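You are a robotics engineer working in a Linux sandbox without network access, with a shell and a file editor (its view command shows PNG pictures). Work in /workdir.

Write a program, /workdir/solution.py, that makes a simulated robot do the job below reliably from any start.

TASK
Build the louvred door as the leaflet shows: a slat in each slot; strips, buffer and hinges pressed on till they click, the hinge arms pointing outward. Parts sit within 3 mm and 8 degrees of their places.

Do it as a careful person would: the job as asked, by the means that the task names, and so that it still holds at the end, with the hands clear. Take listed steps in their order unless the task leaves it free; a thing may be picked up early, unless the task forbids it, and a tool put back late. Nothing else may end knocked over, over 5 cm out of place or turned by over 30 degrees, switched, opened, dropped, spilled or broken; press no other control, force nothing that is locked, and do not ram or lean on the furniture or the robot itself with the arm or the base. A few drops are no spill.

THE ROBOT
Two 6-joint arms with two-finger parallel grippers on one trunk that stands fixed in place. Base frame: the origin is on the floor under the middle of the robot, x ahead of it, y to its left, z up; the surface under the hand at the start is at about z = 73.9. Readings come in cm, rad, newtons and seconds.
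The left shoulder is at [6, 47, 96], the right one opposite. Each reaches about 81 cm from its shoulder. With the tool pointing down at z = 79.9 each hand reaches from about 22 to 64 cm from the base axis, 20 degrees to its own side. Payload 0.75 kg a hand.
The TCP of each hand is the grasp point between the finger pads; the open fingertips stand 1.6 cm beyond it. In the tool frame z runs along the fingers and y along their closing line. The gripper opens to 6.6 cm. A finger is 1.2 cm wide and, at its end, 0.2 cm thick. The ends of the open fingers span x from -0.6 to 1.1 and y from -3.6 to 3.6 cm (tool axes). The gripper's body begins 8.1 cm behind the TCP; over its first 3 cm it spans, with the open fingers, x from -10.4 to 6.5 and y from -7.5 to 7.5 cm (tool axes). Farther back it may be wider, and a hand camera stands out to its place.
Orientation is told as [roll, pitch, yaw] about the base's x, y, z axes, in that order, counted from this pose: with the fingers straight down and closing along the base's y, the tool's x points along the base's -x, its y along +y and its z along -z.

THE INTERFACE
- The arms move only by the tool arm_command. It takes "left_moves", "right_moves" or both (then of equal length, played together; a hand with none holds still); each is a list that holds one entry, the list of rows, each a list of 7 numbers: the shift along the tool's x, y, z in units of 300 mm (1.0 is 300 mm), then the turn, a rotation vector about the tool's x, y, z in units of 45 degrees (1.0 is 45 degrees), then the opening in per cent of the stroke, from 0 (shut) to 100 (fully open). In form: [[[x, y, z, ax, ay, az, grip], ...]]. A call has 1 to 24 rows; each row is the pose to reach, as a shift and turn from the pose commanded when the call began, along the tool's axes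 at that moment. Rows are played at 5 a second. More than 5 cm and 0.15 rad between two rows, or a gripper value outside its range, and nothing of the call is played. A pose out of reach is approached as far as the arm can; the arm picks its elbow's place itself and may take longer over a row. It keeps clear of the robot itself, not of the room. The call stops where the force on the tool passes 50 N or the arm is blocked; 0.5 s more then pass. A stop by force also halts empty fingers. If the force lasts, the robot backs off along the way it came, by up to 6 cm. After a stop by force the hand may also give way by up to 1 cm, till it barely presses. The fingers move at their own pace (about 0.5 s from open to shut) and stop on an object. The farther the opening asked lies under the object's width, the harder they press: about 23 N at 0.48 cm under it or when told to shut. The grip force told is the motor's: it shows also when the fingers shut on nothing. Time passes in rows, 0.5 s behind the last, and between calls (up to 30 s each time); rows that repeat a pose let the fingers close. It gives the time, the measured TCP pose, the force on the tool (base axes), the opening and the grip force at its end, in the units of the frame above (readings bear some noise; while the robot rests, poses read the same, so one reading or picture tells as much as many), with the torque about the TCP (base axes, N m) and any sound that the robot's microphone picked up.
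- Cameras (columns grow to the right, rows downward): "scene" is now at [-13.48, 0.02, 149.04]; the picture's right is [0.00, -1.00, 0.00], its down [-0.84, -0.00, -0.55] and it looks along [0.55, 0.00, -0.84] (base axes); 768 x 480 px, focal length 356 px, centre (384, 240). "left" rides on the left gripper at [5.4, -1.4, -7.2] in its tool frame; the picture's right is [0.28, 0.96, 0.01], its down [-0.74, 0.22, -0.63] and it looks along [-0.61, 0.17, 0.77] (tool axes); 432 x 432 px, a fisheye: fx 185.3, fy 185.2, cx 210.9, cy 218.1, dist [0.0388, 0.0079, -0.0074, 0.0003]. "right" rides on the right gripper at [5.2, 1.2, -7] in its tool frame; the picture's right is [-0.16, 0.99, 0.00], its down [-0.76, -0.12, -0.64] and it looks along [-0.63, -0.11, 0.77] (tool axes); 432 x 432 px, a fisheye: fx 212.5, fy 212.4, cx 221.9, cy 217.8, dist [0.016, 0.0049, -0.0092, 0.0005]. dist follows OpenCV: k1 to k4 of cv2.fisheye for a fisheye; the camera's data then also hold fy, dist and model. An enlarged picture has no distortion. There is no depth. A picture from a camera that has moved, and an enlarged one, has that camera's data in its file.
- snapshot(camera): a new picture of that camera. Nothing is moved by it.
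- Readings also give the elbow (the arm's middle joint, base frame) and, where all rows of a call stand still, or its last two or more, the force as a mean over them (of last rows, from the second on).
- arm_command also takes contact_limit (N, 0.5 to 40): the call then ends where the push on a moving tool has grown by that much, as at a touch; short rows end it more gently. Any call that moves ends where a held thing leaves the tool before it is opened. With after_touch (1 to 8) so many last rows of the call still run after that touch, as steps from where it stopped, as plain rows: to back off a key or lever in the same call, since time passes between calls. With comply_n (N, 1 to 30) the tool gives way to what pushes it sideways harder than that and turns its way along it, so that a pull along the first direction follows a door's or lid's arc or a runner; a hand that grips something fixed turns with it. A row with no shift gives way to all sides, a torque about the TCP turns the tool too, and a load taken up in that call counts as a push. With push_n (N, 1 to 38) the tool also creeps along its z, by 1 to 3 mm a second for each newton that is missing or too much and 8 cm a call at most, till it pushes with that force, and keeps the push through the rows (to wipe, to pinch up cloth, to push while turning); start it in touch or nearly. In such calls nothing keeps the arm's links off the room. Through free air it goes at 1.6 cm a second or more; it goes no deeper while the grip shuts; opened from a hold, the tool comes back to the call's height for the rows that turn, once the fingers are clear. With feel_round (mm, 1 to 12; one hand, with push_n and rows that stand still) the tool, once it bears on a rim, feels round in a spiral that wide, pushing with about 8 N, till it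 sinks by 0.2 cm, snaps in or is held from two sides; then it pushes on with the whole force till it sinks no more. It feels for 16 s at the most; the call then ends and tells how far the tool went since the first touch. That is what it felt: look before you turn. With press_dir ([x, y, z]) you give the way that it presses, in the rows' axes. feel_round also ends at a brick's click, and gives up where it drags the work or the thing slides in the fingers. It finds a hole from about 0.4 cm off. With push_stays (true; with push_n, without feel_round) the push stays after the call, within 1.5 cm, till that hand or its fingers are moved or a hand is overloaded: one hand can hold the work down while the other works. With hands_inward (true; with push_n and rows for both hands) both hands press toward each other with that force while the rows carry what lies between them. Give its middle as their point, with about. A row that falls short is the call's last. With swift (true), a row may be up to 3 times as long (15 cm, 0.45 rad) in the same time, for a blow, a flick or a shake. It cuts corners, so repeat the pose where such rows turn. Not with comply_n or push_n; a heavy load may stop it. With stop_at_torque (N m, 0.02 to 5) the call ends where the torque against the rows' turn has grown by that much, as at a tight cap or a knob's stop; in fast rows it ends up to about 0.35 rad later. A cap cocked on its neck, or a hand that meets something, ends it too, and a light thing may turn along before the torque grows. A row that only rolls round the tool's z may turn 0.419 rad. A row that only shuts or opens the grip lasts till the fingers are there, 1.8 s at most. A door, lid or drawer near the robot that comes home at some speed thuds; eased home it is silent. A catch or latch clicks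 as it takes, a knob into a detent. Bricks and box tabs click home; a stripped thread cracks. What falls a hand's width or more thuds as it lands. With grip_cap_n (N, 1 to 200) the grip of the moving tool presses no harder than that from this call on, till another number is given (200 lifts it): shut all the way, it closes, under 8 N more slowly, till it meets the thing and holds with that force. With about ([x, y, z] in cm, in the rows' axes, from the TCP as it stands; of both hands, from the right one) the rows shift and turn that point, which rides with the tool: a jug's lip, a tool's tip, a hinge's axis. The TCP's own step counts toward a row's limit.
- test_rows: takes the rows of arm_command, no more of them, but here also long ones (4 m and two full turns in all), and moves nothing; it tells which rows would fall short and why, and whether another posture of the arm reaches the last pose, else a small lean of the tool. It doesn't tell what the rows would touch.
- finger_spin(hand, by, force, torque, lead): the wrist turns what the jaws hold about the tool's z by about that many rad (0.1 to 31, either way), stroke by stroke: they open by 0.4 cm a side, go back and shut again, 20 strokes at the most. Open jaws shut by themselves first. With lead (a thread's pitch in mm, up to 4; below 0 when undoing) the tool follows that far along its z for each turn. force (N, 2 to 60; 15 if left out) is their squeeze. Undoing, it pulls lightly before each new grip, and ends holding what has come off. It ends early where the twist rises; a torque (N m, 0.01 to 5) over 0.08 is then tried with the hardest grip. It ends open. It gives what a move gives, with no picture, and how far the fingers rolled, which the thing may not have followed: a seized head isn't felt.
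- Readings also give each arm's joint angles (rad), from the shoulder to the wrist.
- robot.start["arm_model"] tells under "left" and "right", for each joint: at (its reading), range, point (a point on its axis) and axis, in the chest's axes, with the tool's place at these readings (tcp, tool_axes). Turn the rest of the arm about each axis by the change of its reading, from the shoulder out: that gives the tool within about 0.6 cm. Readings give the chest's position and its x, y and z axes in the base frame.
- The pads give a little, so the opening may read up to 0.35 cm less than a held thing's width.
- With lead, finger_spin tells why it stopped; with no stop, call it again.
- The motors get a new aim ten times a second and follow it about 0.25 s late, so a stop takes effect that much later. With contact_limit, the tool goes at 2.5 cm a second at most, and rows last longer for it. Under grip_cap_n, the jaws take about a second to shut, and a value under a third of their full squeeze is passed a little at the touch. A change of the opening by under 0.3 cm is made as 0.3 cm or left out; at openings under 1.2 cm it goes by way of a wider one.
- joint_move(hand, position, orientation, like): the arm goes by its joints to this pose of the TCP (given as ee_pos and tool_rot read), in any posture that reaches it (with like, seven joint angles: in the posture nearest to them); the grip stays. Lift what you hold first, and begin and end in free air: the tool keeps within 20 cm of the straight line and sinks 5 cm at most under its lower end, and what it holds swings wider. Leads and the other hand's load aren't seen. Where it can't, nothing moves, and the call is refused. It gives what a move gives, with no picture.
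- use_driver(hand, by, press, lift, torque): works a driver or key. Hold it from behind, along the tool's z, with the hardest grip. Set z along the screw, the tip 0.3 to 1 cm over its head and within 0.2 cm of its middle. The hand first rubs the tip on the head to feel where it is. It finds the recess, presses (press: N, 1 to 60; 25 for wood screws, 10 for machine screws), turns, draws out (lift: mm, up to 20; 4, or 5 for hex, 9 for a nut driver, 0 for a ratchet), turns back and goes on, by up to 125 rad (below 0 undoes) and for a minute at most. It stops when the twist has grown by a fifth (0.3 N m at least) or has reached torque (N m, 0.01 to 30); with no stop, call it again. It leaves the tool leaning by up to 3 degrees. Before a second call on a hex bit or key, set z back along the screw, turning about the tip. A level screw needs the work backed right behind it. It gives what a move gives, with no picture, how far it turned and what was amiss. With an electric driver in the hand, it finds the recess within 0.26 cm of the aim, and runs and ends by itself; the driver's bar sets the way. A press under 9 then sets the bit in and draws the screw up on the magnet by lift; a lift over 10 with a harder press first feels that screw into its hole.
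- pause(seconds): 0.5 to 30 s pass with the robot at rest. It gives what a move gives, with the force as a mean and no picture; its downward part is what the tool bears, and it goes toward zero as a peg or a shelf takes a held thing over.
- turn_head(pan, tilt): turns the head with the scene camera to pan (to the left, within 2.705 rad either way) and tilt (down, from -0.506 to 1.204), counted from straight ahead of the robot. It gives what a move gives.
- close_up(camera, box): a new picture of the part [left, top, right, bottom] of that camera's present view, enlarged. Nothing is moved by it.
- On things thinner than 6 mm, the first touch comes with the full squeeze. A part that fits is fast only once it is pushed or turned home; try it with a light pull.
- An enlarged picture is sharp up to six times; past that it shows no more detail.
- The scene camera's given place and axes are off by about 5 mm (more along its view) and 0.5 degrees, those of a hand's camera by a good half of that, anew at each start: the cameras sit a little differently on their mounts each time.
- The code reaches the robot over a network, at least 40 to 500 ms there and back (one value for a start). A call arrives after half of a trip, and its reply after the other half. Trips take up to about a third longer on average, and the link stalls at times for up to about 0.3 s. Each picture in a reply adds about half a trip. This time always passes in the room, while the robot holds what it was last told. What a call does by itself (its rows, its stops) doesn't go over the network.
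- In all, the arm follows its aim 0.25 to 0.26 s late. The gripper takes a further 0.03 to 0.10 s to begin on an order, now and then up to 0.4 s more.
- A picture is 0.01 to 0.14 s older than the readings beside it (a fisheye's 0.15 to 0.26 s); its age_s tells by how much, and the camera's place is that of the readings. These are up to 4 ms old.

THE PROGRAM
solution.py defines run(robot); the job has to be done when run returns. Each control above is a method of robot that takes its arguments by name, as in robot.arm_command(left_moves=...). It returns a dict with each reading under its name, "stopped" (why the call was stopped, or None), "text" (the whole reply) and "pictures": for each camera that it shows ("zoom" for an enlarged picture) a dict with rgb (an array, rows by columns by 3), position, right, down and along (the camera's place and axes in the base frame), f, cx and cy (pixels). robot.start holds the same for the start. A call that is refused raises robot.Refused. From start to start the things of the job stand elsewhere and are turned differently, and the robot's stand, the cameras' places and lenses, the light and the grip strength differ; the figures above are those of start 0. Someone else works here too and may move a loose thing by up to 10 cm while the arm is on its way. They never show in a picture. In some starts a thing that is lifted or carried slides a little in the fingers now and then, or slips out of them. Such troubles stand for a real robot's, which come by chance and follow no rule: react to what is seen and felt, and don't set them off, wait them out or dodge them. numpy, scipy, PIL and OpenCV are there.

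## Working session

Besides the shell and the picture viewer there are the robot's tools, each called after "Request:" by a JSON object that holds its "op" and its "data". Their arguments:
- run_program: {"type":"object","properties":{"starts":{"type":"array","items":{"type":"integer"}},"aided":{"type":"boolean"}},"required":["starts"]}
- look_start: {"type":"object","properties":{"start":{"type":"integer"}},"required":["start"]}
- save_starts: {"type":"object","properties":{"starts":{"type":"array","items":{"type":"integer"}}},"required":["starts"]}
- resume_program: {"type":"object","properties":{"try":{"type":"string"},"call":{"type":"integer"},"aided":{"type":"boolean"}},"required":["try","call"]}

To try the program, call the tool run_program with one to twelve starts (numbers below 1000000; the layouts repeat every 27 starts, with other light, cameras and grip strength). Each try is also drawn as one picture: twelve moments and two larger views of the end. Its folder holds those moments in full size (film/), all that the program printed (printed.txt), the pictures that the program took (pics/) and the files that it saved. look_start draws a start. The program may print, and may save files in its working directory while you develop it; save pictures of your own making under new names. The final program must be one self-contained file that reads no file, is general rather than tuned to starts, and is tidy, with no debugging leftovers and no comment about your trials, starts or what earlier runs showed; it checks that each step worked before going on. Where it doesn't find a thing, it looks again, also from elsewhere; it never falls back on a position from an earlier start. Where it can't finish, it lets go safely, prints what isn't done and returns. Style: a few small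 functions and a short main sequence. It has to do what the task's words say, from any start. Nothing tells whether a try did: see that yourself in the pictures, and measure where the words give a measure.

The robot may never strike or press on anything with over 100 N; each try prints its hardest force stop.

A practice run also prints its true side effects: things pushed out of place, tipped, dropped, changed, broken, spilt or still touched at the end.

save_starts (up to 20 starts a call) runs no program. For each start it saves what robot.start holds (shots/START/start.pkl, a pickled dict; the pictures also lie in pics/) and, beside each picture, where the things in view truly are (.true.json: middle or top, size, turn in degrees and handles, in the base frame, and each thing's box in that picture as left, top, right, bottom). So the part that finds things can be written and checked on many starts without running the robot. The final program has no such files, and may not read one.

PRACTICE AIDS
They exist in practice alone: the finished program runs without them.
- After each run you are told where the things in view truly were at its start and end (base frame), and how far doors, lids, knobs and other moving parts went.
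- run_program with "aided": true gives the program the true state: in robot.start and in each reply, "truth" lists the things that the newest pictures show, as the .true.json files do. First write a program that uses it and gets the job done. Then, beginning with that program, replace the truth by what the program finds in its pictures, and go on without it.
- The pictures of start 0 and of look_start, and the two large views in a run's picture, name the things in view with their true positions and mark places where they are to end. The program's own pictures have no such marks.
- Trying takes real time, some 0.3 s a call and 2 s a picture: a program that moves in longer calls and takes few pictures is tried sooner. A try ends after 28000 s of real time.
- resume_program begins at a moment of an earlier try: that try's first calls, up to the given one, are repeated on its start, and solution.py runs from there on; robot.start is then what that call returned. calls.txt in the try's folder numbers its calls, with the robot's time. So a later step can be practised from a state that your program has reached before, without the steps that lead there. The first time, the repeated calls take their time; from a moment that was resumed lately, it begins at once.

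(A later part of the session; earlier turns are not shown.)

```bash
cd /workdir && cat src/h_skills.py src/z_main.py
```

```text
# ---------------------------------------------------------------- handling

LYING_PLAY = np.array([0.3, 0.3, 0.15, 0.015, 0.015, 0.03])
HELD_PLAY = np.array([0.25, 0.04, 0.25, 0.025, 0.06, 0.015])
SLIP = np.array([2.0, 0.02, 0.8, 0.01, 0.5, 0.01])
SEAT_SLACK = 0.6
IN_GRIP_FORCE = 38
PUSH_POINTS = {"strip": [(0, y, 1.55) for y in (0, 6, -6, 0)], "hinge": [(0, 0.2, 2.88)] * 3, "buffer": [(0, 0, 1.2)] * 3}


def look(cell, loose, arms, tag=""):
    """Measures a part, and maybe the frame, anew with these hands' cameras and the scene camera."""
    def slipped(poses, k):
        pinch = part.holder.hand @ pose(PINCH)
        poses = pinch @ scatter(k * SLIP, len(poses)) @ inv(pinch) @ poses
        return poses[clearance(part.shape, (inv(poses) @ pinch)[:, None, :3, 3]) < 0.3]

    def best_fit():
        return max(cell.fit(loose, views).refine(), cell.fit(loose, views).search().refine(), key=lambda fit: fit.score)

    part = next(iter(loose))
    views = [cell.hand_view(arm) for arm in arms] + [cell.zoom(part.skin)]
    if part.holder:
        slip = twist(pose(-PINCH) @ part.place @ part.grasp @ pose(PINCH)) * [1, 0.5, 1, 0.5, 1, 0.5]
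        part.place = pose(PINCH) @ untwist(slip) @ pose(-PINCH) @ inv(part.grasp)
    fits = [(best_fit(), part.place)]
    if part.holder and fits[0][0].worst_match(0) < 0.6:
        keep(cell, "wide", views, loose)
        part.place = inv(part.holder.hand) @ breed(part.kind, views, slipped(np.array([part.pose] * 6000), 1), slipped)
        fits.append((best_fit(), part.place))
    fit, part.place = max(fits, key=lambda pair: pair[0].match(0))
    cell.accept(loose, fit)
    show(fit, tag)
    log("look", tag, [round(float(f.match(0)), 2) for f, _ in fits], tally(fit), "like", min(c for c, _, _ in evidence(fit, LOOKS[part.name].paint)), *fit.x.reshape(-1, 6)[:len(loose)].round(2))
    keep(cell, tag + part.name, views, loose)
    for index, thing in enumerate(loose):
        colours = min([0.7] + [found[0] for found in evidence(fit, LOOKS[part.name].paint)]) if thing is not cell.frame else 0.35
        strict = thing is part and not part.holder and len(loose) > 1 and fit.match(index) < 0.7
        if fit.match(index) + 0.3 * colours < 0.65 or fit.worst_match(index) < (0.46 if strict else 0.27):
            keep(cell, "bad", views, loose)
            raise Failed(f"the {thing.name} is not where it should be")


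def approach(arm, goal, way, distances, points=PINCH[None], within=0.25):
    """Nears a hand pose along one line, in steps that each make good the last one's error, till the points are in line."""
    for distance in distances:
        arm.slide(backed(goal, way * distance))
        if (arm.hand - goal)[:3, 3] @ way - distance > (1.3 if distance == distances[0] else 0.75):
            raise Failed(f"something is in the {arm.name} hand's way")
    for _ in range(3):
        if size(np.cross(apply(arm.hand, points) - apply(goal, points), way)).max() > within:
            arm.slide(backed(goal, way * distances[-1]))
    log("   err", distance, twist(inv(backed(goal, way * distance)) @ arm.hand), arm.q[2])


def close_on(arm, part, width):
    arm.grip(0)
    log("closed", arm.width, width)
    if not width - 0.45 < arm.width < width + 0.6:
        raise Failed(f"the {part.kind.name} is not between the {arm.name} fingers")


def take_hold(cell, thing, pick):
    """Takes the open hand over a thing that lies somewhere, looks at it, and closes the fingers on it."""
    park(cell, cell.other(pick.arm))
    pick.arm.grip(pick.width + SPARE)
    travel(cell, pick.arm, backed(thing.pose @ pick.grasp @ pick.skew, 4 * Z))
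    expected = thing.pose[:3, 3]
    look(cell, {thing: LYING_PLAY}, [pick.arm], "pick")
    if size(thing.pose[:3, 3] - expected) > 0.8:
        raise Failed(f"the {thing.name} has been moved")
    by_thin_edges = thing.name == "slat" and pick.width > 1
    approach(pick.arm, thing.pose @ pick.grasp @ pick.skew, Z, (2.6, 1.6, 0.5, -0.35 if by_thin_edges else 0))
    close_on(pick.arm, thing, pick.width)


def frame_moves(cell):
    """Places close to its own to which the door frame can be drawn by an end rail, each with the hold for that."""
    def room(place):
        return min(cell.room(cell.arms[0], thing.bulk, backed(place @ inv(frame.pose) @ thing.pose, 0.6 * Z)[None], door)[0] for thing in door)

    frame, moves = cell.frame, []
    door = [frame] + cell.held_by(frame)
    for end in (-1, 1):
        frame.kind = Kind("frame", 1, FRAME, cell.scale, [pose()], holds("x", 3.0, [(15 * end, 0, -0.5)], range(-45, 46, 15)))
        hold = choose_pick(cell, frame, dict.fromkeys(cell.arms, frame.kind.costs))
        for along, aside, _ in ring(0, 0, 0, 1, 8):
            step = shift(3 * along - 12 * end) @ turn(Z * 0.3 * aside) @ shift(12 * end)
            place, in_all = frame.pose @ step, twist(cell.drawn @ step)
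            if size(in_all[:3]) > 4.1 or abs(in_all[5]) > 20 * DEG or hold.cost > AWKWARD_COST:
                continue
            if hold.arm.margin(place @ hold.grasp @ hold.skew) > 0.03 and room(place) > room(frame.pose) - 0.1:
                moves.append((place, hold))
    return moves


def make_room(cell, part, seat, cost):
    """Draws the door frame a little aside, if the part is then much easier to fetch and seat than at this cost."""
    park(cell, *cell.arms)
    frame, first, moves, costs = cell.frame, cell.frame.place, frame_moves(cell), []
    for place, _ in moves:
        frame.place = place
        costs.append(choose_pick(cell, part, costs_to_go(cell, part, seat), 20).cost)
    frame.place = first
    log("make room", cost, np.round(costs))
    if min(costs, default=np.inf) < cost - AWKWARD_COST / 2:
        place, hold = moves[np.argmin(costs)]
        take_hold(cell, frame, hold)
        hold.arm.slide(place @ inv(frame.place) @ hold.arm.hand, free=False)
        frame.place, cell.drawn = place, cell.drawn @ inv(first) @ place
        hold.arm.grip(hold.width + SPARE)
        withdraw(cell, hold.arm)
        find_frame(cell, look_over(cell))


def pick_up(cell, part, seat):
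    """Picks a part up in the way that leads best to its seat."""
    pick = choose_pick(cell, part, costs_to_go(cell, part, seat))
    if pick.cost > AWKWARD_COST:
        make_room(cell, part, seat, pick.cost)
        pick = choose_pick(cell, part, costs_to_go(cell, part, seat))
    if not np.isfinite(pick.cost):
        raise Failed(f"no hand can get at the {part.kind.name}")
    take_hold(cell, part, pick)
    part.taken(pick.arm, pick.grasp, pick.width)
    lying = pick.arm.hand
    pick.arm.slide(backed(lying, 5 * Z))
    try:
        look(cell, {part: HELD_PLAY}, [pick.arm], "lifted")
    except Failed:
        approach(pick.arm, lying, Z, (2, 0.7, 0.1))
        let_go(cell, part)
        raise


def put_down(cell, part):
    """Lays a held part on a free spot of the bench, as low as it will lie."""
    arm, downs = part.holder, [down for down, _ in LOOKS[part.name].rests]
    rests = np.array([pose(R=Rotation.align_vectors(-Z, down)[0].as_matrix()) @ turn(Y * roll) @ symmetry
                      for down in downs for roll in np.linspace(-1.5, 1.5, 11) for symmetry in part.kind.symmetries])
    skins = np.r_[part.shape.skin, apply(inv(part.place), gripper_shape(part.width).skin)]
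    rests[:, 2, 3] = cell.table + 0.15 - apply(rests, skins)[..., 2].min(1)
    falls = apply(rests, part.shape.skin)[..., 2].min(1)
    rests = rests[falls < falls.min() + 0.3]
    sites = np.array([shift(x, y * arm.side) @ turn(Z * yaw) for x, y, yaw in RANDOM.uniform((30, 0, -np.pi), (54, 50, np.pi), (100, 3))])
    hands = (sites[:, None] @ rests @ inv(part.place)).reshape(-1, 4, 4)
    hands = RANDOM.permutation(hands[arm.margin(hands) > 0.25])[:1500]
    hands = hands[cell.hand_room(arm, hands) > 0]
    heights = apply(hands @ part.place, part.shape.skin)[..., 2].mean(1)
    nearest = np.min([gap(thing.bulk, part.bulk, inv(thing.pose) @ hands @ part.place) for thing in cell.things() if thing is not part], 0)
    costs = 10 * heights - nearest.clip(None, 6) + 2 * hands[:, 2, 2] + 0.03 * np.abs(hands[:, 1, 3])
    goal = hands[cheapest(costs, f"there is no room to lay the {part.name} down")]
    park(cell, cell.other(arm))
    travel(cell, arm, backed(goal, 4 * Z))
    approach(arm, goal, Z, (2, 0.7, 0))
    let_go(cell, part)


def meeting_place(cell, part, grasp):
    """A pose of the part in free air at which both hands reach their grasps with ease, and the scene camera sees it."""
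    def cost_of(i):
        hands = [places[[i]] @ inv(part.place), places[[i]] @ grasp @ shift(z=-3)]
        if min(cell.hand_room(giver, hands[0]), cell.room(giver, gripper_shape(3), hands[1])) < 4:
            return np.inf
        back = inv(cell.overview.eye)
        return costs[i] + 5 * hidden(apply(back @ places[i], part.shape.skin), [(gripper_shape(3), back @ T[0]) for T in hands]).mean()

    giver, taker = part.holder, cell.other(part.holder)
    places = np.tile(np.eye(4), (6000, 1, 1))
    places[:, :3, :3] = Rotation.random(len(places), RANDOM).as_matrix()
    places[:, :3, 3] = RANDOM.uniform((33, -8, 90), (45, 8, 102), (len(places), 3))
    places = places @ inv(grasp)
    costs = cell.varied(np.zeros(len(places)))
    for arm, hands in ((giver, places @ inv(part.place)), (taker, places @ grasp), (taker, places @ grasp @ shift(z=-6))):
        margin = arm.margin(hands)
        costs += np.where(margin > 0.1, 1 / margin.clip(0.1), np.inf) + 2 * arm.side * hands[:, 1, 2]
        costs += 0.3 * np.abs(arm.ik(hands)[:, 3:] - [0, 1.3, arm.q[5]]).sum(1)
    best = np.argsort(costs)[:25]
    return places[best[cheapest([cost_of(i) for i in best], "there is no place for a hand-over")]]


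def hand_over(cell, part, grasp, width):
    giver, taker = part.holder, cell.other(part.holder)
    park(cell, taker)
    travel(cell, giver, meeting_place(cell, part, grasp) @ inv(part.place))
    taker.grip(width + SPARE)
    travel(cell, taker, part.pose @ grasp @ shift(z=-5))
    look(cell, {part: HELD_PLAY}, cell.arms, "meet")
    goal = part.pose @ grasp
    approach(taker, goal, -goal[:3, 2], (2, 0.4, 0))
    close_on(taker, part, width)
    part.taken(taker, grasp, width)
    giver.grip(giver.width + SPARE)
    clear = giver.hand @ shift(z=-5)
    giver.slide(clear)
    if size(giver.hand[:3, 3] - clear[:3, 3]) > 2.5:
        raise Failed(f"the {giver.name} hand has not come free")
    look(cell, {part: HELD_PLAY}, cell.arms, "taken")
    park(cell, giver)


def starting_over(cell):
    """After every third mishap with a part, it is picked up afresh."""
    return cell.mishaps % 3 == 0


def bring(cell, part, seat):
    """Picks the part up and changes the grip on it till a hand can seat it; returns the seat as it is turned then."""
    kind, distrust = part.kind, 4 * cell.mishaps if part.holder else 0
    if part.holder and starting_over(cell):
        put_down(cell, part)
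    for _ in range(6):
        if not part.holder:
            pick_up(cell, part, seat)
        arm, held, to_go = part.holder, inv(part.place), costs_to_go(cell, part, seat)
        like = np.argmin(np.abs(kind.grasps - held).sum((2, 3)).min(0))
        direct = seat_costs(cell, arm, part, seat, kind.symmetries @ held, part.width) + kind.costs[like]
        swaps = kind.swap_costs(held, part.width) + to_go[cell.other(arm)]
        log("bring", direct.min(), swaps.min(), distrust)
        if min(direct.min(), swaps.min()) >= fresh_start(to_go):
            put_down(cell, part)
        elif direct.min() + distrust < swaps.min():
            return seat @ kind.symmetries[np.argmin(direct)]
        else:
            symmetry, index = np.unravel_index(np.argmin(cell.varied(swaps)), swaps.shape)
            log("swap", gname(kind, index))
            hand_over(cell, part, kind.grasps[symmetry, index], kind.widths[index])
        distrust = -1
    raise Failed(f"no hand can seat the {kind.name}")


def post_witness(cell, arm, part):
    """Sets the other hand where its camera sees the part from the side, which this arm's own does not."""
    def merit(hand):
        back = inv(hand @ witness.mount)
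        points = apply(back, part.skin)
        scene = [(shape, back @ T) for shape, T in cell.bodies(arm) + [(gripper_shape(STROKE), hand)]]
        seen = ~hidden(points, scene) & (unit(points)[:, 2] > 0.65)
        return np.mean(seen * (0.3 + np.abs(unit(points) @ (back @ arm.hand)[:3, 1])) / size(points))

    witness = cell.other(arm)
    hands = [hand for distance in (16, 24) for hand in vantages(cell, witness, part.skin.mean(0) - 3 * Z, distance, 0.6, 1200)]
    if hands:
        log("witness", len(hands), 100 * max(map(merit, hands)))
        witness.grip(STROKE)
        travel(cell, witness, max(hands, key=merit))


def misfit(cell, part, seat, way, tag=""):
    """Measures by eye how far the part lies from its seat at most: along the way in, and across it."""
    look(cell, {part: HELD_PLAY if part.holder else LYING_PLAY, cell.frame: FRAME_PLAY}, cell.arms, tag)
    offsets = part.skin - apply(cell.frame.pose @ seat, part.shape.skin)
    log("   misfit", np.abs(offsets @ way).max(), size(np.cross(offsets, way)).max(), twist(inv(cell.frame.pose @ seat) @ part.pose))
    return np.abs(offsets @ way).max(), size(np.cross(offsets, way)).max()


def entries(cell, part, seat, way, mouth, depths):
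    """Lines the held part up over the seat's mouth, leads it in till it meets something, and yields; and so again."""
    def goal(height=0.0):
        return backed(cell.frame.pose @ seat @ inv(part.place), way * height)

    arm = part.holder
    park(cell, cell.other(arm))
    travel(cell, arm, goal(mouth + 3))
    post_witness(cell, arm, part)
    for _ in range(5):
        for heights in ([mouth + 1.7], [mouth + 1.1, mouth + 0.7]):
            approach(arm, goal(), way, heights, within=1)
            misfit(cell, part, seat, way, "hover")
        approach(arm, goal(), way, [mouth + 0.25], apply(part.place, part.shape.skin), 0.12)
        for depth in depths:
            arm.slide(goal(depth), free=False)
            log("   rel", depth, twist(inv(cell.frame.pose @ seat) @ part.pose), force(arm))
            if (arm.hand - goal(depth))[:3, 3] @ way > 0.5:
                break
        yield
        arm.slide(backed(arm.hand, way * 2.5))
    raise Failed(f"the {part.name} does not go in")


def let_go(cell, part):
    """Opens the fingers and draws them back."""
    arm = part.holder
    part.place, part.holder = part.pose, None
    widths = [part.width + spare for spare in (1.4, 1.1, 0.8, 0.6)]
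    arm.grip(next((w for w in widths if cell.room(arm, gripper_shape(round(w, 1)), arm.hand[None], [part]) > 0.1), widths[-1]))
    withdraw(cell, arm)


def withdraw(cell, arm):
    """Moves the hand a little on the straight way that has most room."""
    back = -arm.hand[:3, 2]
    ways = unit(np.array([Z, back, Z + 0.99 * back] + [back + 0.7 * k * arm.hand[:3, 0] for k in (-1, 1)]))
    hands = [np.array([backed(arm.hand, way * d) for d in (0.7, 1.5, 2.5, 4)]) for way in ways]
    merits = [cell.hand_room(arm, path).clip(None, 1.5).sum() - 9 * (arm.margin(path).min() < 0) for path in hands]
    arm.slide(hands[np.argmax(merits)][-1])


def slot_in(cell, part, seat):
    """Slides a slat down its slots."""
    seat = bring(cell, part, seat)
    way, mouth = (cell.frame.pose @ turn(Y * SLOT_LEAN))[:3, 2], 3.65 * cell.scale
    for _ in entries(cell, part, seat, way, mouth, mouth - np.array([0.3, 0.75, 1.2, 1.65])):
        height, aside = misfit(cell, part, seat, way, "in")
        if height < mouth - 1.1 and aside < 0.28:
            break
    arm, depths = part.holder, np.array([0.4, 0.7, 1.0, 1.3, 1.6])
    hands = np.array([backed(cell.frame.pose @ seat @ inv(part.place), way * depth) for depth in depths])
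    free = cell.room(arm, gripper_shape(round(part.width + 0.8, 1)), hands) > 0.15
    log("   depth", depths[free])
    arm.slide(hands[np.argmax(free) if free.any() else -1], free=False)
    let_go(cell, part)
    confirm(cell, part, seat)


def push_home(cell, part, seat, point):
    """Presses on a seated part with shut fingers, as upright as an arm allows. The buffer's tip goes between them."""
    def onto_point(hand):
        ends = apply(hand, FINGER_END)
        return backed(hand, apply(part.pose, np.array(point)) - ends[ends[:, 2] < ends[:, 2].min() + 0.15].mean(0))

    hands = np.array([onto_point(turn(Z * yaw * DEG) @ turn(Y * lean * DEG) @ TOOL_DOWN)
                      for yaw in range(0, 360, 20) for lean in range(-50, 51, 10)])
    costs = [press_costs(cell, arm, hands, 2, part) + 10 * hands[:, 2, 2] + 0.3 * size(arm.ik(hands) - arm.q) for arm in cell.arms]
    side, index = cheapest(costs, f"no hand can press the {part.name}")
    arm, hand = cell.arms[side], hands[index]
    log("push", arm.name, hand[:3, 2], np.min(costs))
    park(cell, cell.other(arm))
    arm.grip(2 if part.name == "buffer" else 0)
    travel(cell, arm, backed(hand, 2.5 * Z))
    post_witness(cell, arm, part)
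    confirm(cell, part, seat)
    approach(arm, onto_point(hand), Z, (1.5, 0.7, 0.25), within=0.12)
    arm.grip(0)
    arm.slide(onto_point(hand), free=False)
    arm.press(apply(part.pose, np.array(point)), 42)
    arm.grip(2)
    withdraw(cell, arm)


def press_on(cell, part, seat):
    """Sets a strip, hinge or buffer on its seat and presses it in the grip."""
    seat = bring(cell, part, seat)
    arm, mouth = part.holder, 1.1 * cell.scale
    for _ in entries(cell, part, seat, Z, mouth, [0.9, 0.5, 0.1]):
        if cell.robot.clicked or misfit(cell, part, seat, Z, "in")[0] < mouth - 0.35:
            break
    seated = part.pose
    arm.press(apply(arm.hand, PINCH) if part.name == "strip" else seated[:3, 3], IN_GRIP_FORCE)
    part.place = inv(arm.hand) @ seated
    let_go(cell, part)


def click_home(cell, part, seat):
    """Presses a seated part from above till it has clicked."""
    for point in PUSH_POINTS[part.name]:
        if not cell.robot.clicked:
            push_home(cell, part, seat, point)
    if not cell.robot.clicked:
        raise Failed(f"the {part.name} does not click home")


def confirm(cell, part, seat):
    """Checks by eye that a part that has been let go sits in its seat."""
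    part.place = cell.frame.pose @ seat
    if max(misfit(cell, part, seat, Z, "seated")) > SEAT_SLACK:
        raise Failed(f"the {part.name} does not sit in its seat")


def has_landed(cell, part, seat):
    """Looks at the seat with both hands' cameras for a part that has left the fingers; tells whether it sits right."""
    if size((part.pose - cell.frame.pose @ seat)[:3, 3]) > 8 or starting_over(cell):
        return False
    seated = Thing(part.name, part.shape, cell.frame.pose @ seat)
    with contextlib.suppress(Failed):
        for arm in cell.arms:
            post_witness(cell, arm, seated)
        off = max(misfit(cell, seated, seat, Z, "seated"))
        part.place = seated.place
        cell.parts.append(part)
        return off <= SEAT_SLACK
    return False


def retreat(cell):
    """Gets both hands clear and parks them, the empty one first if it has a free way."""
    for arm in sorted(cell.arms, key=lambda arm: len(cell.held_by(arm))):
        if arm.opening == 0 and not cell.held_by(arm):
            arm.grip(arm.width + SPARE)
        with contextlib.suppress(Failed):
            if cell.hand_room(arm, arm.hand[None]) < 3:
                withdraw(cell, arm)
            park(cell, arm)
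    park(cell, *cell.arms)


def recover(cell, part, seat):
    """After a mishap: gets the hands clear, looks the bench over anew, and tells whether the part is in its seat."""
    if part and part.holder:
        part.holder.grip(0)
        if part.holder.width < 0.15:
            part.place, part.holder = part.pose, None
            cell.parts.remove(part)
            cell.leads.append(part)
    retreat(cell)
    survey(cell)
    if not part or part.holder:
        return False
    if has_landed(cell, part, seat):
        return True
    if part not in cell.parts and missing(cell, part.kind):
        hunt(cell, part.kind, part.pose)
    return False
# ---------------------------------------------------------------- the job

ATTEMPTS = 9


def prepare(cell):
    """Finds the door frame, from another side if need be, then calibrates on it and finds the parts."""
    for pan, tilt in ((0, 0.88), (0, 0.9), (0.06, 0.95), (-0.06, 0.82)):
        cell.robot.call("turn_head", pan=pan, tilt=tilt)
        try:
            view, cell.frame = look_over(cell), None
            find_frame(cell, view)
            cell.fixtures = backdrop(cell)
            calibrate(cell)
            cell.kinds = kinds_of_kit(cell.scale)
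            return survey(cell)
        except Failed as mishap:
            reason = mishap
            failed(cell, mishap)
    raise Lost(reason)


def mount(cell, name, seat):
    """Fills one seat, with a fresh look at the bench after each mishap."""
    part, cell.robot.clicked = None, False
    checkpoint(cell, name)
    for attempt in range(ATTEMPTS):
        cell.mishaps = attempt
        try:
            if not (cell.mishaps and recover(cell, part, seat)):
                part = next_part(cell, cell.kinds[name])
                (slot_in if name == "slat" else press_on)(cell, part, seat)
            if name != "slat":
                click_home(cell, part, seat)
            part.holder, part.place = cell.frame, seat
            return
        except Failed as mishap:
            reason = mishap
            failed(cell, mishap)
    raise Lost(reason)


def clear_hands(cell):
    """Lays down what is still held, and takes the hands away."""
    for part in cell.held_by(*cell.arms):
        with contextlib.suppress(Failed):
            put_down(cell, part)
    with contextlib.suppress(Failed):
        retreat(cell)


def report(cell):
    done = collections.Counter(part.name for part in cell.held_by(cell.frame))
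    left = collections.Counter(name for name, _ in seats(cell.scale)) - done
    print("Not done: " + ", ".join(f"{count} x {name}" for name, count in left.items()) if left else "The door is built.")


def run(robot):
    cell = Cell(robot)
    try:
        prepare(cell)
        for name, seat in seats(cell.scale):
            mount(cell, name, seat)
    except Lost as reason:
        print(f"Stopped: {reason}.")
    clear_hands(cell)
    report(cell)
```

```bash
cd /workdir && cat src/e_cell.py src/f_plan.py
```

```text
# ---------------------------------------------------------------- what is where

TABLE_HEIGHT = 73.9
WORK_AREA = np.array([(17, -66), (82, 66)])
SCENE_CAMERA_ERROR = np.array([0.5, 0.5, 0.9, 0.009, 0.009, 0.009])
MOUNT_ERROR = np.array([0.4, 0.4, 0.2, 0.005, 0.005, 0.005])
EYE_PLAY = np.repeat([0.08, 0.007], 3)
FRAME_PLAY = np.array([0.2, 0.2, 0.05, 0.002, 0.002, 0.01])
TOOL_DOWN = turn(Y * np.pi)


class Thing:
    """A shape somewhere: its place is in the base frame, or in that of its holder (an arm or the door frame)."""

    def __init__(self, name, shape, place):
        self.name, self.shape, self.bulk, self.place = name, shape, shape.scaled(1, False), place
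        self.kind = self.holder = self.grasp = self.width = None
        self.doubtful, self.likeness = False, 0.0

    @property
    def pose(self):
        return self.holder.pose @ self.place if self.holder else self.place

    @property
    def skin(self):
        return apply(self.pose, self.shape.skin)

    def taken(self, arm, grasp, width):
        self.name, self.holder, self.place, self.grasp, self.width = self.kind.name, arm, inv(grasp), grasp, width

    def nudged(self, step):
        """Its place after a step about its origin (base axes), or about the pinch point (tool axes) if held."""
        pivot = PINCH if self.holder else self.place[:3, 3]
        return pose(pivot) @ step @ pose(-pivot) @ self.place


def scene_of(things):
    return [(thing.bulk, thing.pose) for thing in things]


class Cell:
    """The robot and all that it knows of the bench."""

    def __init__(self, robot):
        self.robot = Controls(robot)
        self.arms = [Arm(self.robot, "left"), Arm(self.robot, "right")]
        self.scale, self.table, self.camera_fix = 1.0, TABLE_HEIGHT, np.eye(4)
        self.overview, self.frame, self.kinds, self.parts, self.fixtures = None, None, {}, [], []
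        self.leads, self.mishaps, self.drawn = [], 0, np.eye(4)
        trunk = Shape(1).box((-40, 18), (-65, 65), (77, 84.3))
        for arm in self.arms:
            trunk.box((-12, 15), arm.shoulder[1] + np.array([-9, 9]), (84, 99))
        self.trunk = Thing("trunk", trunk, pose())

    def other(self, arm):
        return self.arms[arm is self.arms[0]]

    def things(self):
        return [self.trunk] + [self.frame] * bool(self.frame) + self.parts + self.fixtures

    def held_by(self, *holders):
        return [part for part in self.parts if part.holder in holders]

    def bodies(self, *arms):
        """The grippers, then the links."""
        return ([(gripper_shape(round(arm.width, 1)), arm.hand) for arm in arms]
                + [(LINK, T) for arm in arms for T in arm.links(arm.q)[1:3]])

    def hand_view(self, arm):
        view = arm.view()
        view.bodies = self.bodies(*self.arms)
        return view

    def close_up(self, left, top, width):
        return self.robot.picture("scene", [round(v) for v in (left, top, left + width, top + width / 1.6)])

    def scene_view(self, picture):
        view = View(picture)
        view.eye, view.bodies = self.camera_fix @ view.told, self.bodies(*self.arms)
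        view.bench = (self.overview or view).bench
        return view

    def zoom(self, points):
        """An enlarged scene picture that holds these points."""
        uv = self.overview.pixels(points)
        half = np.array([1.6, 1]) * np.clip((np.ptp(uv, axis=0) / [1.6, 1]).max() / 2 + 4, 40, 240)
        middle = np.clip((uv.min(0) + uv.max(0)) / 2, half, self.overview.size - half)
        return self.scene_view(self.close_up(*middle - half, 2 * half[0]))

    def panorama(self):
        """The whole work area, put together from enlarged scene pictures."""
        uv = self.overview.pixels(rectangle(*WORK_AREA.T, self.table))
        width = 8 * min(np.ceil(np.ptp(uv[:, 0]) / 24), self.overview.size[0] // 24)
        whole = np.array([3 * width, 2 * width / 1.6])
        left, top = np.round(np.clip((uv.min(0) + uv.max(0) - whole) / 2 - [0, 25], 0, self.overview.size - whole))
        tiles = [[self.close_up(left + i * width, top + j * width / 1.6, width) for i in range(3)] for j in range(2)]
        return self.scene_view({**tiles[0][0], "rgb": np.vstack([np.hstack([t["rgb"] for t in row]) for row in tiles])})

    def fit(self, loose, views, live=True):
        """A fit of the loose things, each with its sigma, and of the hands: as they are now if live, else one for each view."""
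        def scenes(x):
            steps = [untwist(v) for v in x.reshape(-1, 6)]
            moved = {key: T @ step for (key, T), step in zip({**wrists, **eyes}.items(), steps[len(loose):])}
            world = [(thing.shape, moved.get(thing.holder, np.eye(4)) @ thing.nudged(step))
                     for thing, step in zip(loose, steps)]
            world += [(gripper_shape(round(arm.width, 1)), moved[arm]) for arm in wrists] + still
            backs = [inv(moved[view.arm] @ view.arm.mount if view.arm in wrists else moved.get(view, view.eye)) for view in views]
            return [[(shape, back @ T) for shape, T in world + view.bodies[len(wrists):]] for view, back in zip(views, backs)]

        wrists = {arm: arm.fk(arm.q) for arm in self.arms if live}
        eyes = {view: view.eye for view in views if view.arm and not live}
        still = scene_of(thing for thing in self.things() if thing not in loose)
        return Fit(views, scenes, np.concatenate([*loose.values()] + [HAND_PLAY] * len(wrists) + [EYE_PLAY] * len(eyes)))

    def accept(self, loose, fit):
        steps = [untwist(v) for v in fit.x.reshape(-1, 6)]
        for thing, step in zip(loose, steps):
            thing.place = thing.nudged(step)
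        for arm, step in zip(self.arms, steps[len(loose):]):
            arm.trim = step

    def varied(self, costs):
        """Costs with a share of chance that grows with each mishap, so that another way is tried."""
        return costs + RANDOM.exponential(2 * self.mishaps, np.shape(costs)[-1])

    def room(self, arm, shape, poses, but=()):
        """The room that a shape moved by this arm has at each of these poses."""
        others = scene_of(thing for thing in self.things() if thing.holder is not arm and thing not in but)
        points = apply(poses, shape.skin)
        least = points[..., 2].min(1) - min([self.table] + [thing.skin[:, 2].min() for thing in but])
        for other, T in others + self.bodies(self.other(arm)):
            corners = apply(T, other.skin)
            near = np.maximum(points.min(1) - corners.max(0), corners.min(0) - points.max(1)).max(1) < least.clip(0, 8)
            if near.any():
                least[near] = np.minimum(least[near], gap(other, shape, inv(T) @ poses[near]))
        return least

    def hand_room(self, arm, hands):
        """The same for the gripper as it is, with what it holds, and for the forearm."""
        forearms = np.array([arm.links(q)[2] for q in arm.ik(hands)]).reshape(-1, 4, 4)
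        moved = [(gripper_shape(round(arm.width, 1)), hands), (LINK, forearms)]
        moved += [(part.bulk, hands @ part.place) for part in self.held_by(arm)]
        return np.min([self.room(arm, shape, poses) for shape, poses in moved], 0)


def travel(cell, arm, goal):
    """Takes the hand to a pose on a way through free air, by detours where it needs them."""
    def raised(q, by, chance=0.0):
        q = q + np.array([0, -1, 0.3, 0, 0.5, 0]) * by + RANDOM.normal(0, chance, 6)
        return np.clip(q, *(JOINT_RANGE + arm.offset + [[0.03], [-0.03]]))

    def lack(path):
        legs = [np.linspace(a, b, int(np.abs(b - a).max() / 0.07) + 2) for a, b in zip([start] + path, path)]
        hands = np.array([arm.fk(q) for q in np.concatenate(legs)])
        room = cell.hand_room(arm, hands)
        wanted = [room[i] - 0.3 + 0.2 * size(hands[:, :3, 3] - hands[i, :3, 3]) for i in (0, -1)]
        return max(0, np.max(np.min(wanted, 0).clip(None, 4) - room))

    start, end = arm.q, arm.ik(goal)
    ways = [[end]] + [[raised(start, a), raised(end, b), end] for a, b in ((0, 0.15), (0.15, 0), (0.15, 0.15), (0.3, 0.3))]
    for _ in range(250):
        out, home = (raised(q, RANDOM.uniform(0, 0.2), RANDOM.choice([0, 0.15])) for q in (start, end))
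        ways.append([out, raised((start + end) / 2, 0.3, 0.3), home, end])
    tried = []
    for path in ways:
        tried.append(lack(path))
        if min(tried) <= max(0, len(tried) - 25) / 150:
            log("   way", len(tried), min(tried)) if len(tried) > 25 else None
            return arm.play(ways[np.argmin(tried)])
    raise Failed(f"the {arm.name} arm has no free way")


def park(cell, *arms):
    for arm in arms:
        goal = shift(24, 54 * arm.side, 110) @ TOOL_DOWN
        if size(arm.ik(goal) - arm.q) > 0.2:
            travel(cell, arm, goal)


def vantages(cell, arm, point, distance, tilt=0.35, count=300):
    """Hand poses in free air from which the hand's camera sees a point."""
    hands = []
    for _ in range(count):
        R = turn([*RANDOM.normal(0, tilt, 2), 0]) @ turn(Z * RANDOM.uniform(-np.pi, np.pi)) @ TOOL_DOWN
        ray = unit(np.array([RANDOM.uniform(-0.45, 0), RANDOM.uniform(-0.3, 0.3), 1]))
        hands.append(pose(point) @ R @ pose(-arm.mount[:3, 3] - ray * distance * RANDOM.uniform(1, 1.5)))
    hands = np.array(hands)
    hands = hands[arm.margin(hands) > 0.12]
    return hands[cell.hand_room(arm, hands) > 5]


def tour(cell, arm):
    """Pictures of the frame from postures that differ much, and the joint angles of each."""
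    hands, views, postures = vantages(cell, arm, cell.frame.pose[:3, 3] + 6 * arm.side * Y, 20), [], []
    for _ in range(min(6, len(hands))):
        apart = np.min([size(arm.ik(hands) - q) for q in postures] + [np.full(len(hands), 1.3)], 0)
        travel(cell, arm, hands[np.argmax(apart - 0.2 * size(arm.ik(hands) - arm.q))])
        views.append(arm.view())
        postures.append(arm.read)
    park(cell, arm)
    return views, postures


def find_mount(arm, views):
    """Finds how the hand's camera sits, from the outline of the open fingers."""
    def fit_from(first):
        return Fit(views, lambda x: [[(fingers, inv(first @ untwist(x)))]] * len(views), MOUNT_ERROR).search().refine()

    fingers, firsts = gripper_shape(STROKE, False), [arm.mount @ shift(z=z) for z in np.linspace(-1.6, 1.6, 9)]
    fit, first = max(((fit_from(first), first) for first in firsts), key=lambda pair: pair[0].match(0))
    log("mount", fit.match(0), twist(inv(arm.mount) @ first @ untwist(fit.x)))
    arm.mount = first @ untwist(fit.x)


def calibrate(cell):
    """Finds the joints' offsets, the scene camera's true place and the kit's size from views of the frame."""
    def frame_at(x):
        return pose(x[18:21]) @ cell.frame.place @ turn(Z * x[21]) @ scaling(cell.scale + x[22])

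    def camera_fix(x):
        return cell.overview.told @ untwist(x[12:18]) @ inv(cell.overview.told)

    def learn(view, read=None):
        def scenes(step):
            x, arm = mean + step[:23], view.arm
            if not arm:
                return [[(FRAME, inv(camera_fix(x) @ view.told) @ frame_at(x))]]
            hand = arm.fk(read + x[6 * cell.arms.index(arm):][:6]) @ untwist(step[23:])
            return [[(FRAME, inv(hand @ arm.mount) @ frame_at(x)), (gripper_shape(STROKE), inv(arm.mount))]]

        fit = Fit([view], scenes, block_diag(spread, np.diag(HAND_PLAY ** 2))).search().refine()
        log("learn", view.arm and view.arm.name, fit.match(0), len(fit.hits))
        if fit.match(0) > 0.55:
            mean[:], spread[:] = mean + fit.x[:23], fit.spread[:23, :23]
        return fit.match(0)

    mean = np.zeros(23)
    spread = np.diag(np.r_[JOINT_OFFSET, JOINT_OFFSET, SCENE_CAMERA_ERROR, 1.5, 1.2, 1.2, 0.015, 0.025] ** 2)
    before = learn(cell.zoom(cell.frame.skin))
    tours = [tour(cell, arm) for arm in cell.arms]
    if learn(cell.zoom(cell.frame.skin)) < max(0.55, 0.85 * before):
        raise Failed("the door frame has been moved")
    for arm, (views, postures) in zip(cell.arms, tours):
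        find_mount(arm, views[::2])
        if sum(learn(*shot) > 0.55 for shot in zip(views, postures)) < 4:
            raise Failed(f"the {arm.name} camera does not make out the door frame")
    cell.arms[0].offset, cell.arms[1].offset = mean[:6], mean[6:12]
    cell.camera_fix, place = camera_fix(mean), frame_at(mean)
    cell.overview.eye = cell.camera_fix @ cell.overview.told
    cell.scale += mean[22]
    cell.frame = Thing("frame", FRAME.scaled(cell.scale), place @ scaling(1 / cell.scale))
    cell.table = place[2, 3] - FRAME_HEIGHT * cell.scale
    log("calibrated", mean, cell.scale, cell.table, twist(cell.frame.place))


# ---------------------------------------------------------------- grasps and their choice

HAND_OVER_COST = 3.0
AWKWARD_COST = 18.0
LAY_DOWN_COST = 28.0
SPARE = 1.4
Pick = collections.namedtuple("Pick", "cost arm grasp width skew")


class Kind:
    """A kind of part. Its grasps are tool poses in the part's frame, by [symmetry, grasp]."""

    def __init__(self, name, count, shape, scale, symmetries, holds):
        self.name, self.count, self.shape, self.symmetries = name, count, shape.scaled(scale), np.array(symmetries)
        found = []
        for flip, (point, R, width, cost) in itertools.product((90, -90), holds):
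            grasp = pose(np.multiply(point, scale)) @ R @ turn(Z * flip * DEG) @ TOOL_DOWN @ pose(-PINCH)
            new = all(np.abs(self.symmetries @ grasp - known).max((1, 2)).min() > 1e-3 for known, _, _ in found)
            if new and gap(self.shape, gripper_shape(round(width * scale + 1, 1)), grasp) > 0.3:
                found.append((grasp, round(width * scale, 1), cost))
        grasps, self.widths, self.costs = map(np.array, zip(*found))
        self.grasps = self.symmetries[:, None] @ grasps

    def for_grasps(self, function):
        """function(grasps, their width) for all grasps."""
        values = np.zeros(self.grasps.shape[:2])
        for width in np.unique(self.widths):
            values[:, self.widths == width] = function(self.grasps[:, self.widths == width], width)
        return values

    def swap_costs(self, held, held_width):
        """What it costs to take the part by each grasp from a hand that holds it so; each hand is open in its turn."""
        def room(grasps, width):
            least = np.full(grasps.shape[:2], np.inf)
            for widths in ((held_width, width), (held_width, width + SPARE), (held_width + SPARE, width)):
                if (free := least > 0.35).any():
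                    giver, taker = (gripper_shape(round(w, 1)) for w in widths)
                    least[free] = np.minimum(least[free], gap(giver, taker, inv(held) @ grasps[free]))
            return least

        rooms = self.for_grasps(room)
        return np.where(rooms > 0.35, HAND_OVER_COST + 1.3 / rooms.clip(0.35), np.inf)

    def swaps(self):
        return np.array([self.swap_costs(*held).min(0) for held in zip(self.grasps[0], self.widths)])


def holds(across, width, points, pitches, cost=0.0):
    """Pinches across one of a part's axes, pitched about it; off the middle or leaning, they cost more."""
    R = {"x": pose(), "y": turn(Z * np.pi / 2), "z": turn(-Y * np.pi / 2)}[across]
    return [(p, R @ turn(X * a * DEG), width, cost + p[1] ** 2 / 20 + 0.8 * np.sin(a * DEG) ** 2)
            for p in points for a in pitches]


def kinds_of_kit(scale):
    leans, all_round = (-52, -45, -30, -15, 0, 15, 30, 45, 52), range(-165, 181, 15)
    halves = [turn(axis * np.pi) for axis in (0 * Z, Z, X, Y)]
    slat = holds("x", 0.6, [(0, y, 0.8) for y in (-5, -2.5, 0, 2.5, 5)], leans)
    for depth, cost in ((0.1, 1.0), (-0.25, 2.5)):
        slat += holds("z", 3.2, [(depth, y, 0) for y in (-6.5, -4.5, -2.5, 0, 2.5, 4.5, 6.5)], leans[2:-2], cost)
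    strip = [hold for lean in leans + (180,) for hold in holds(
        "x", 1.45, [(0, y, 1.05 + 0.15 * abs(np.sin(lean * DEG))) for y in (-11, -8, -5, -2.5, 0, 2.5, 5, 8, 11)], [lean])]
    strip += holds("z", 1.55, [(-0.15, y, 0.78) for y in (-10, -6, -3, 0, 3, 6, 10)], (-45, -22, 0, 22, 45), 0.5)
    hinge = (holds("x", 1.56, [(0, y, 2.2) for y in (0, 1.3, 2.6, 3.9)], all_round)
             + holds("x", 2.56, [(0, 0, -0.7)], (-150, 150, 180), 0.5)
             + holds("y", 2.56, [(0, 0, -0.6)], (-150, 150, 180), 0.5)
             + holds("y", 5.4, [(0, 1.95, 2.2)], leans, 1.5))
    buffer = (holds("x", 1.6, [(0, 0, 0.75)], all_round) + holds("x", 1.0, [(0, 0, -0.8)], all_round, 0.5)
              + holds("z", 2.9, [(0.1, 0, 0.35)], (0,), 1.5))
    return {"slat": Kind("slat", 8, SLAT, scale, halves, slat),
            "strip": Kind("strip", 2, STRIP, scale, halves[:2], strip),
            "hinge": Kind("hinge", 2, HINGE, scale, halves[:1], hinge),
            "buffer": Kind("buffer", 1, BUFFER, scale, [turn(Z * a * DEG) for a in all_round], buffer)}


def seats(scale):
    """The places of the parts in the frame, in the leaflet's order."""
    def at(x, y, z=0):
        return pose(np.array([x, y, z]) * scale)

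    return ([("slat", at(10.5 - SLOT_PITCH * k, 0, -1.5) @ turn(Y * SLOT_LEAN)) for k in range(8)]
            + [("strip", at(0, y) @ turn(Z * np.pi / 2)) for y in (-7.8, 7.8)]
            + [("hinge", at(x, 10.3)) for x in (-10.5, 10.5)] + [("buffer", at(0, -10.3))])


def backed(T, way):
    """Poses moved by a vector, or each by its own."""
    T = T.copy()
    T[..., :3, 3] += way
    return T


def reach_costs(cell, arm, hands, way, width, but):
    """What it costs to bring the hand to each pose from the side that way points to. To graze something costs much."""
    margin = np.minimum(arm.margin(hands), arm.margin(backed(hands, 4 * way)))
    room = np.full(margin.shape, -np.inf)
    room[margin > 0.03] = cell.room(arm, gripper_shape(round(width, 1)), hands[margin > 0.03], but)
    tight = 0.3 / room.clip(0.05) + (room < 0.05) * (AWKWARD_COST - 50 * room.clip(-1))
    stretch = (1.1 - arm.ik(hands)[..., 2]).clip(0)
    return np.where(room > -0.25, 0.15 / margin.clip(0.03) + tight + 4 * stretch ** 2, np.inf)


def press_costs(cell, arm, hands, width, part):
    """The same for a press, which needs a well bent elbow, and room for a command far below the hand."""
    costs = reach_costs(cell, arm, hands, Z, width, [part])
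    fine = np.isfinite(costs)
    if fine.any():
        aims = np.array([q + 42 * arm.strain(q, T[:3, 3]) - arm.offset for q, T in zip(arm.ik(hands[fine]), hands[fine])])
        room = gap(cell.trunk.bulk, gripper_shape(2), np.array([arm.fk(q) for q in aims]))
        costs[fine] += 12 * ((room < -0.2) | np.any(aims != aims.clip(*JOINT_RANGE), 1))
        costs[fine] += 8 * (1.1 - arm.ik(hands[fine])[:, 2]).clip(0) ** 2
    return costs


def seat_costs(cell, arm, part, seat, grasps, width):
    """A hinge is best pressed right over its cup. A slat is held by its faces, and let go before it is home."""
    if part.kind.name != "slat":
        levered = (part.kind.name == "hinge") & (apply(grasps, PINCH[None])[..., 0, 1] > 1.7 * cell.scale)
        return press_costs(cell, arm, cell.frame.pose @ seat @ shift(z=0.15) @ grasps, width + 0.3, part) + 10 * levered
    goal = cell.frame.pose @ seat @ shift(z=1.0)
    return reach_costs(cell, arm, goal @ grasps, goal[:3, 2], width + 0.3, [part]) + (np.inf if width > 1 else 0)


def pick_costs(cell, arm, part, skew):
    def costs(grasps, width):
        hands = part.pose @ grasps @ skew
        return reach_costs(cell, arm, hands, Z, min(width + SPARE, STROKE), [part]) + 6 * hands[..., 2, 1] ** 2

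    return part.kind.for_grasps(costs)


def choose_pick(cell, part, to_go, tries=60):
    """The best way to pick a part up; where it is hard to get at, the hand is skewed against the grasp."""
    skews, costs, later = [], [], np.array([[cell.varied(to_go[arm])] for arm in cell.arms])
    for attempt in range(tries):
        angles = RANDOM.uniform(-1, 1, 3) * [0.4, 0.15, 0.4] * min(1, 4 * attempt / tries)
        skews.append(pose(PINCH) @ turn(angles) @ pose(-PINCH))
        costs.append([pick_costs(cell, arm, part, skews[-1]) for arm in cell.arms] + later + 12 * size(angles[::2]))
        if np.min(costs) <= later.min() + 12 + attempt / 6:
            break
    attempt, side, symmetry, index = np.unravel_index(np.argmin(costs), np.shape(costs))
    log("pick", cell.arms[side].name, gname(part.kind, index), np.min(costs), attempt, twist(skews[attempt])[3:])
    return Pick(np.min(costs), cell.arms[side], part.kind.grasps[symmetry, index], part.kind.widths[index], skews[attempt])


def costs_to_go(cell, part, seat):
    """For each arm and grasp, what it costs from there to seat the part; it may be handed over or laid down on the way."""
    kind = part.kind
    direct = {arm: kind.for_grasps(functools.partial(seat_costs, cell, arm, part, seat)).min(0) + 2 * kind.costs
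              for arm in cell.arms}
    costs = direct
    for _ in range(3):
        costs = {arm: np.minimum(direct[arm], kind.costs + (kind.swaps + costs[cell.other(arm)]).min(1))
                 for arm in cell.arms}
    return {arm: np.minimum(costs[arm], fresh_start(costs) + kind.costs) for arm in cell.arms}


def fresh_start(to_go):
    """What it costs to lay a part down and to seat it from there."""
    return LAY_DOWN_COST + min(costs.min() for costs in to_go.values())


def cheapest(costs, complaint):
    """The index of the least cost."""
    if not np.isfinite(costs).any():
        raise Failed(complaint)
    return np.unravel_index(np.argmin(costs), np.shape(costs))
```

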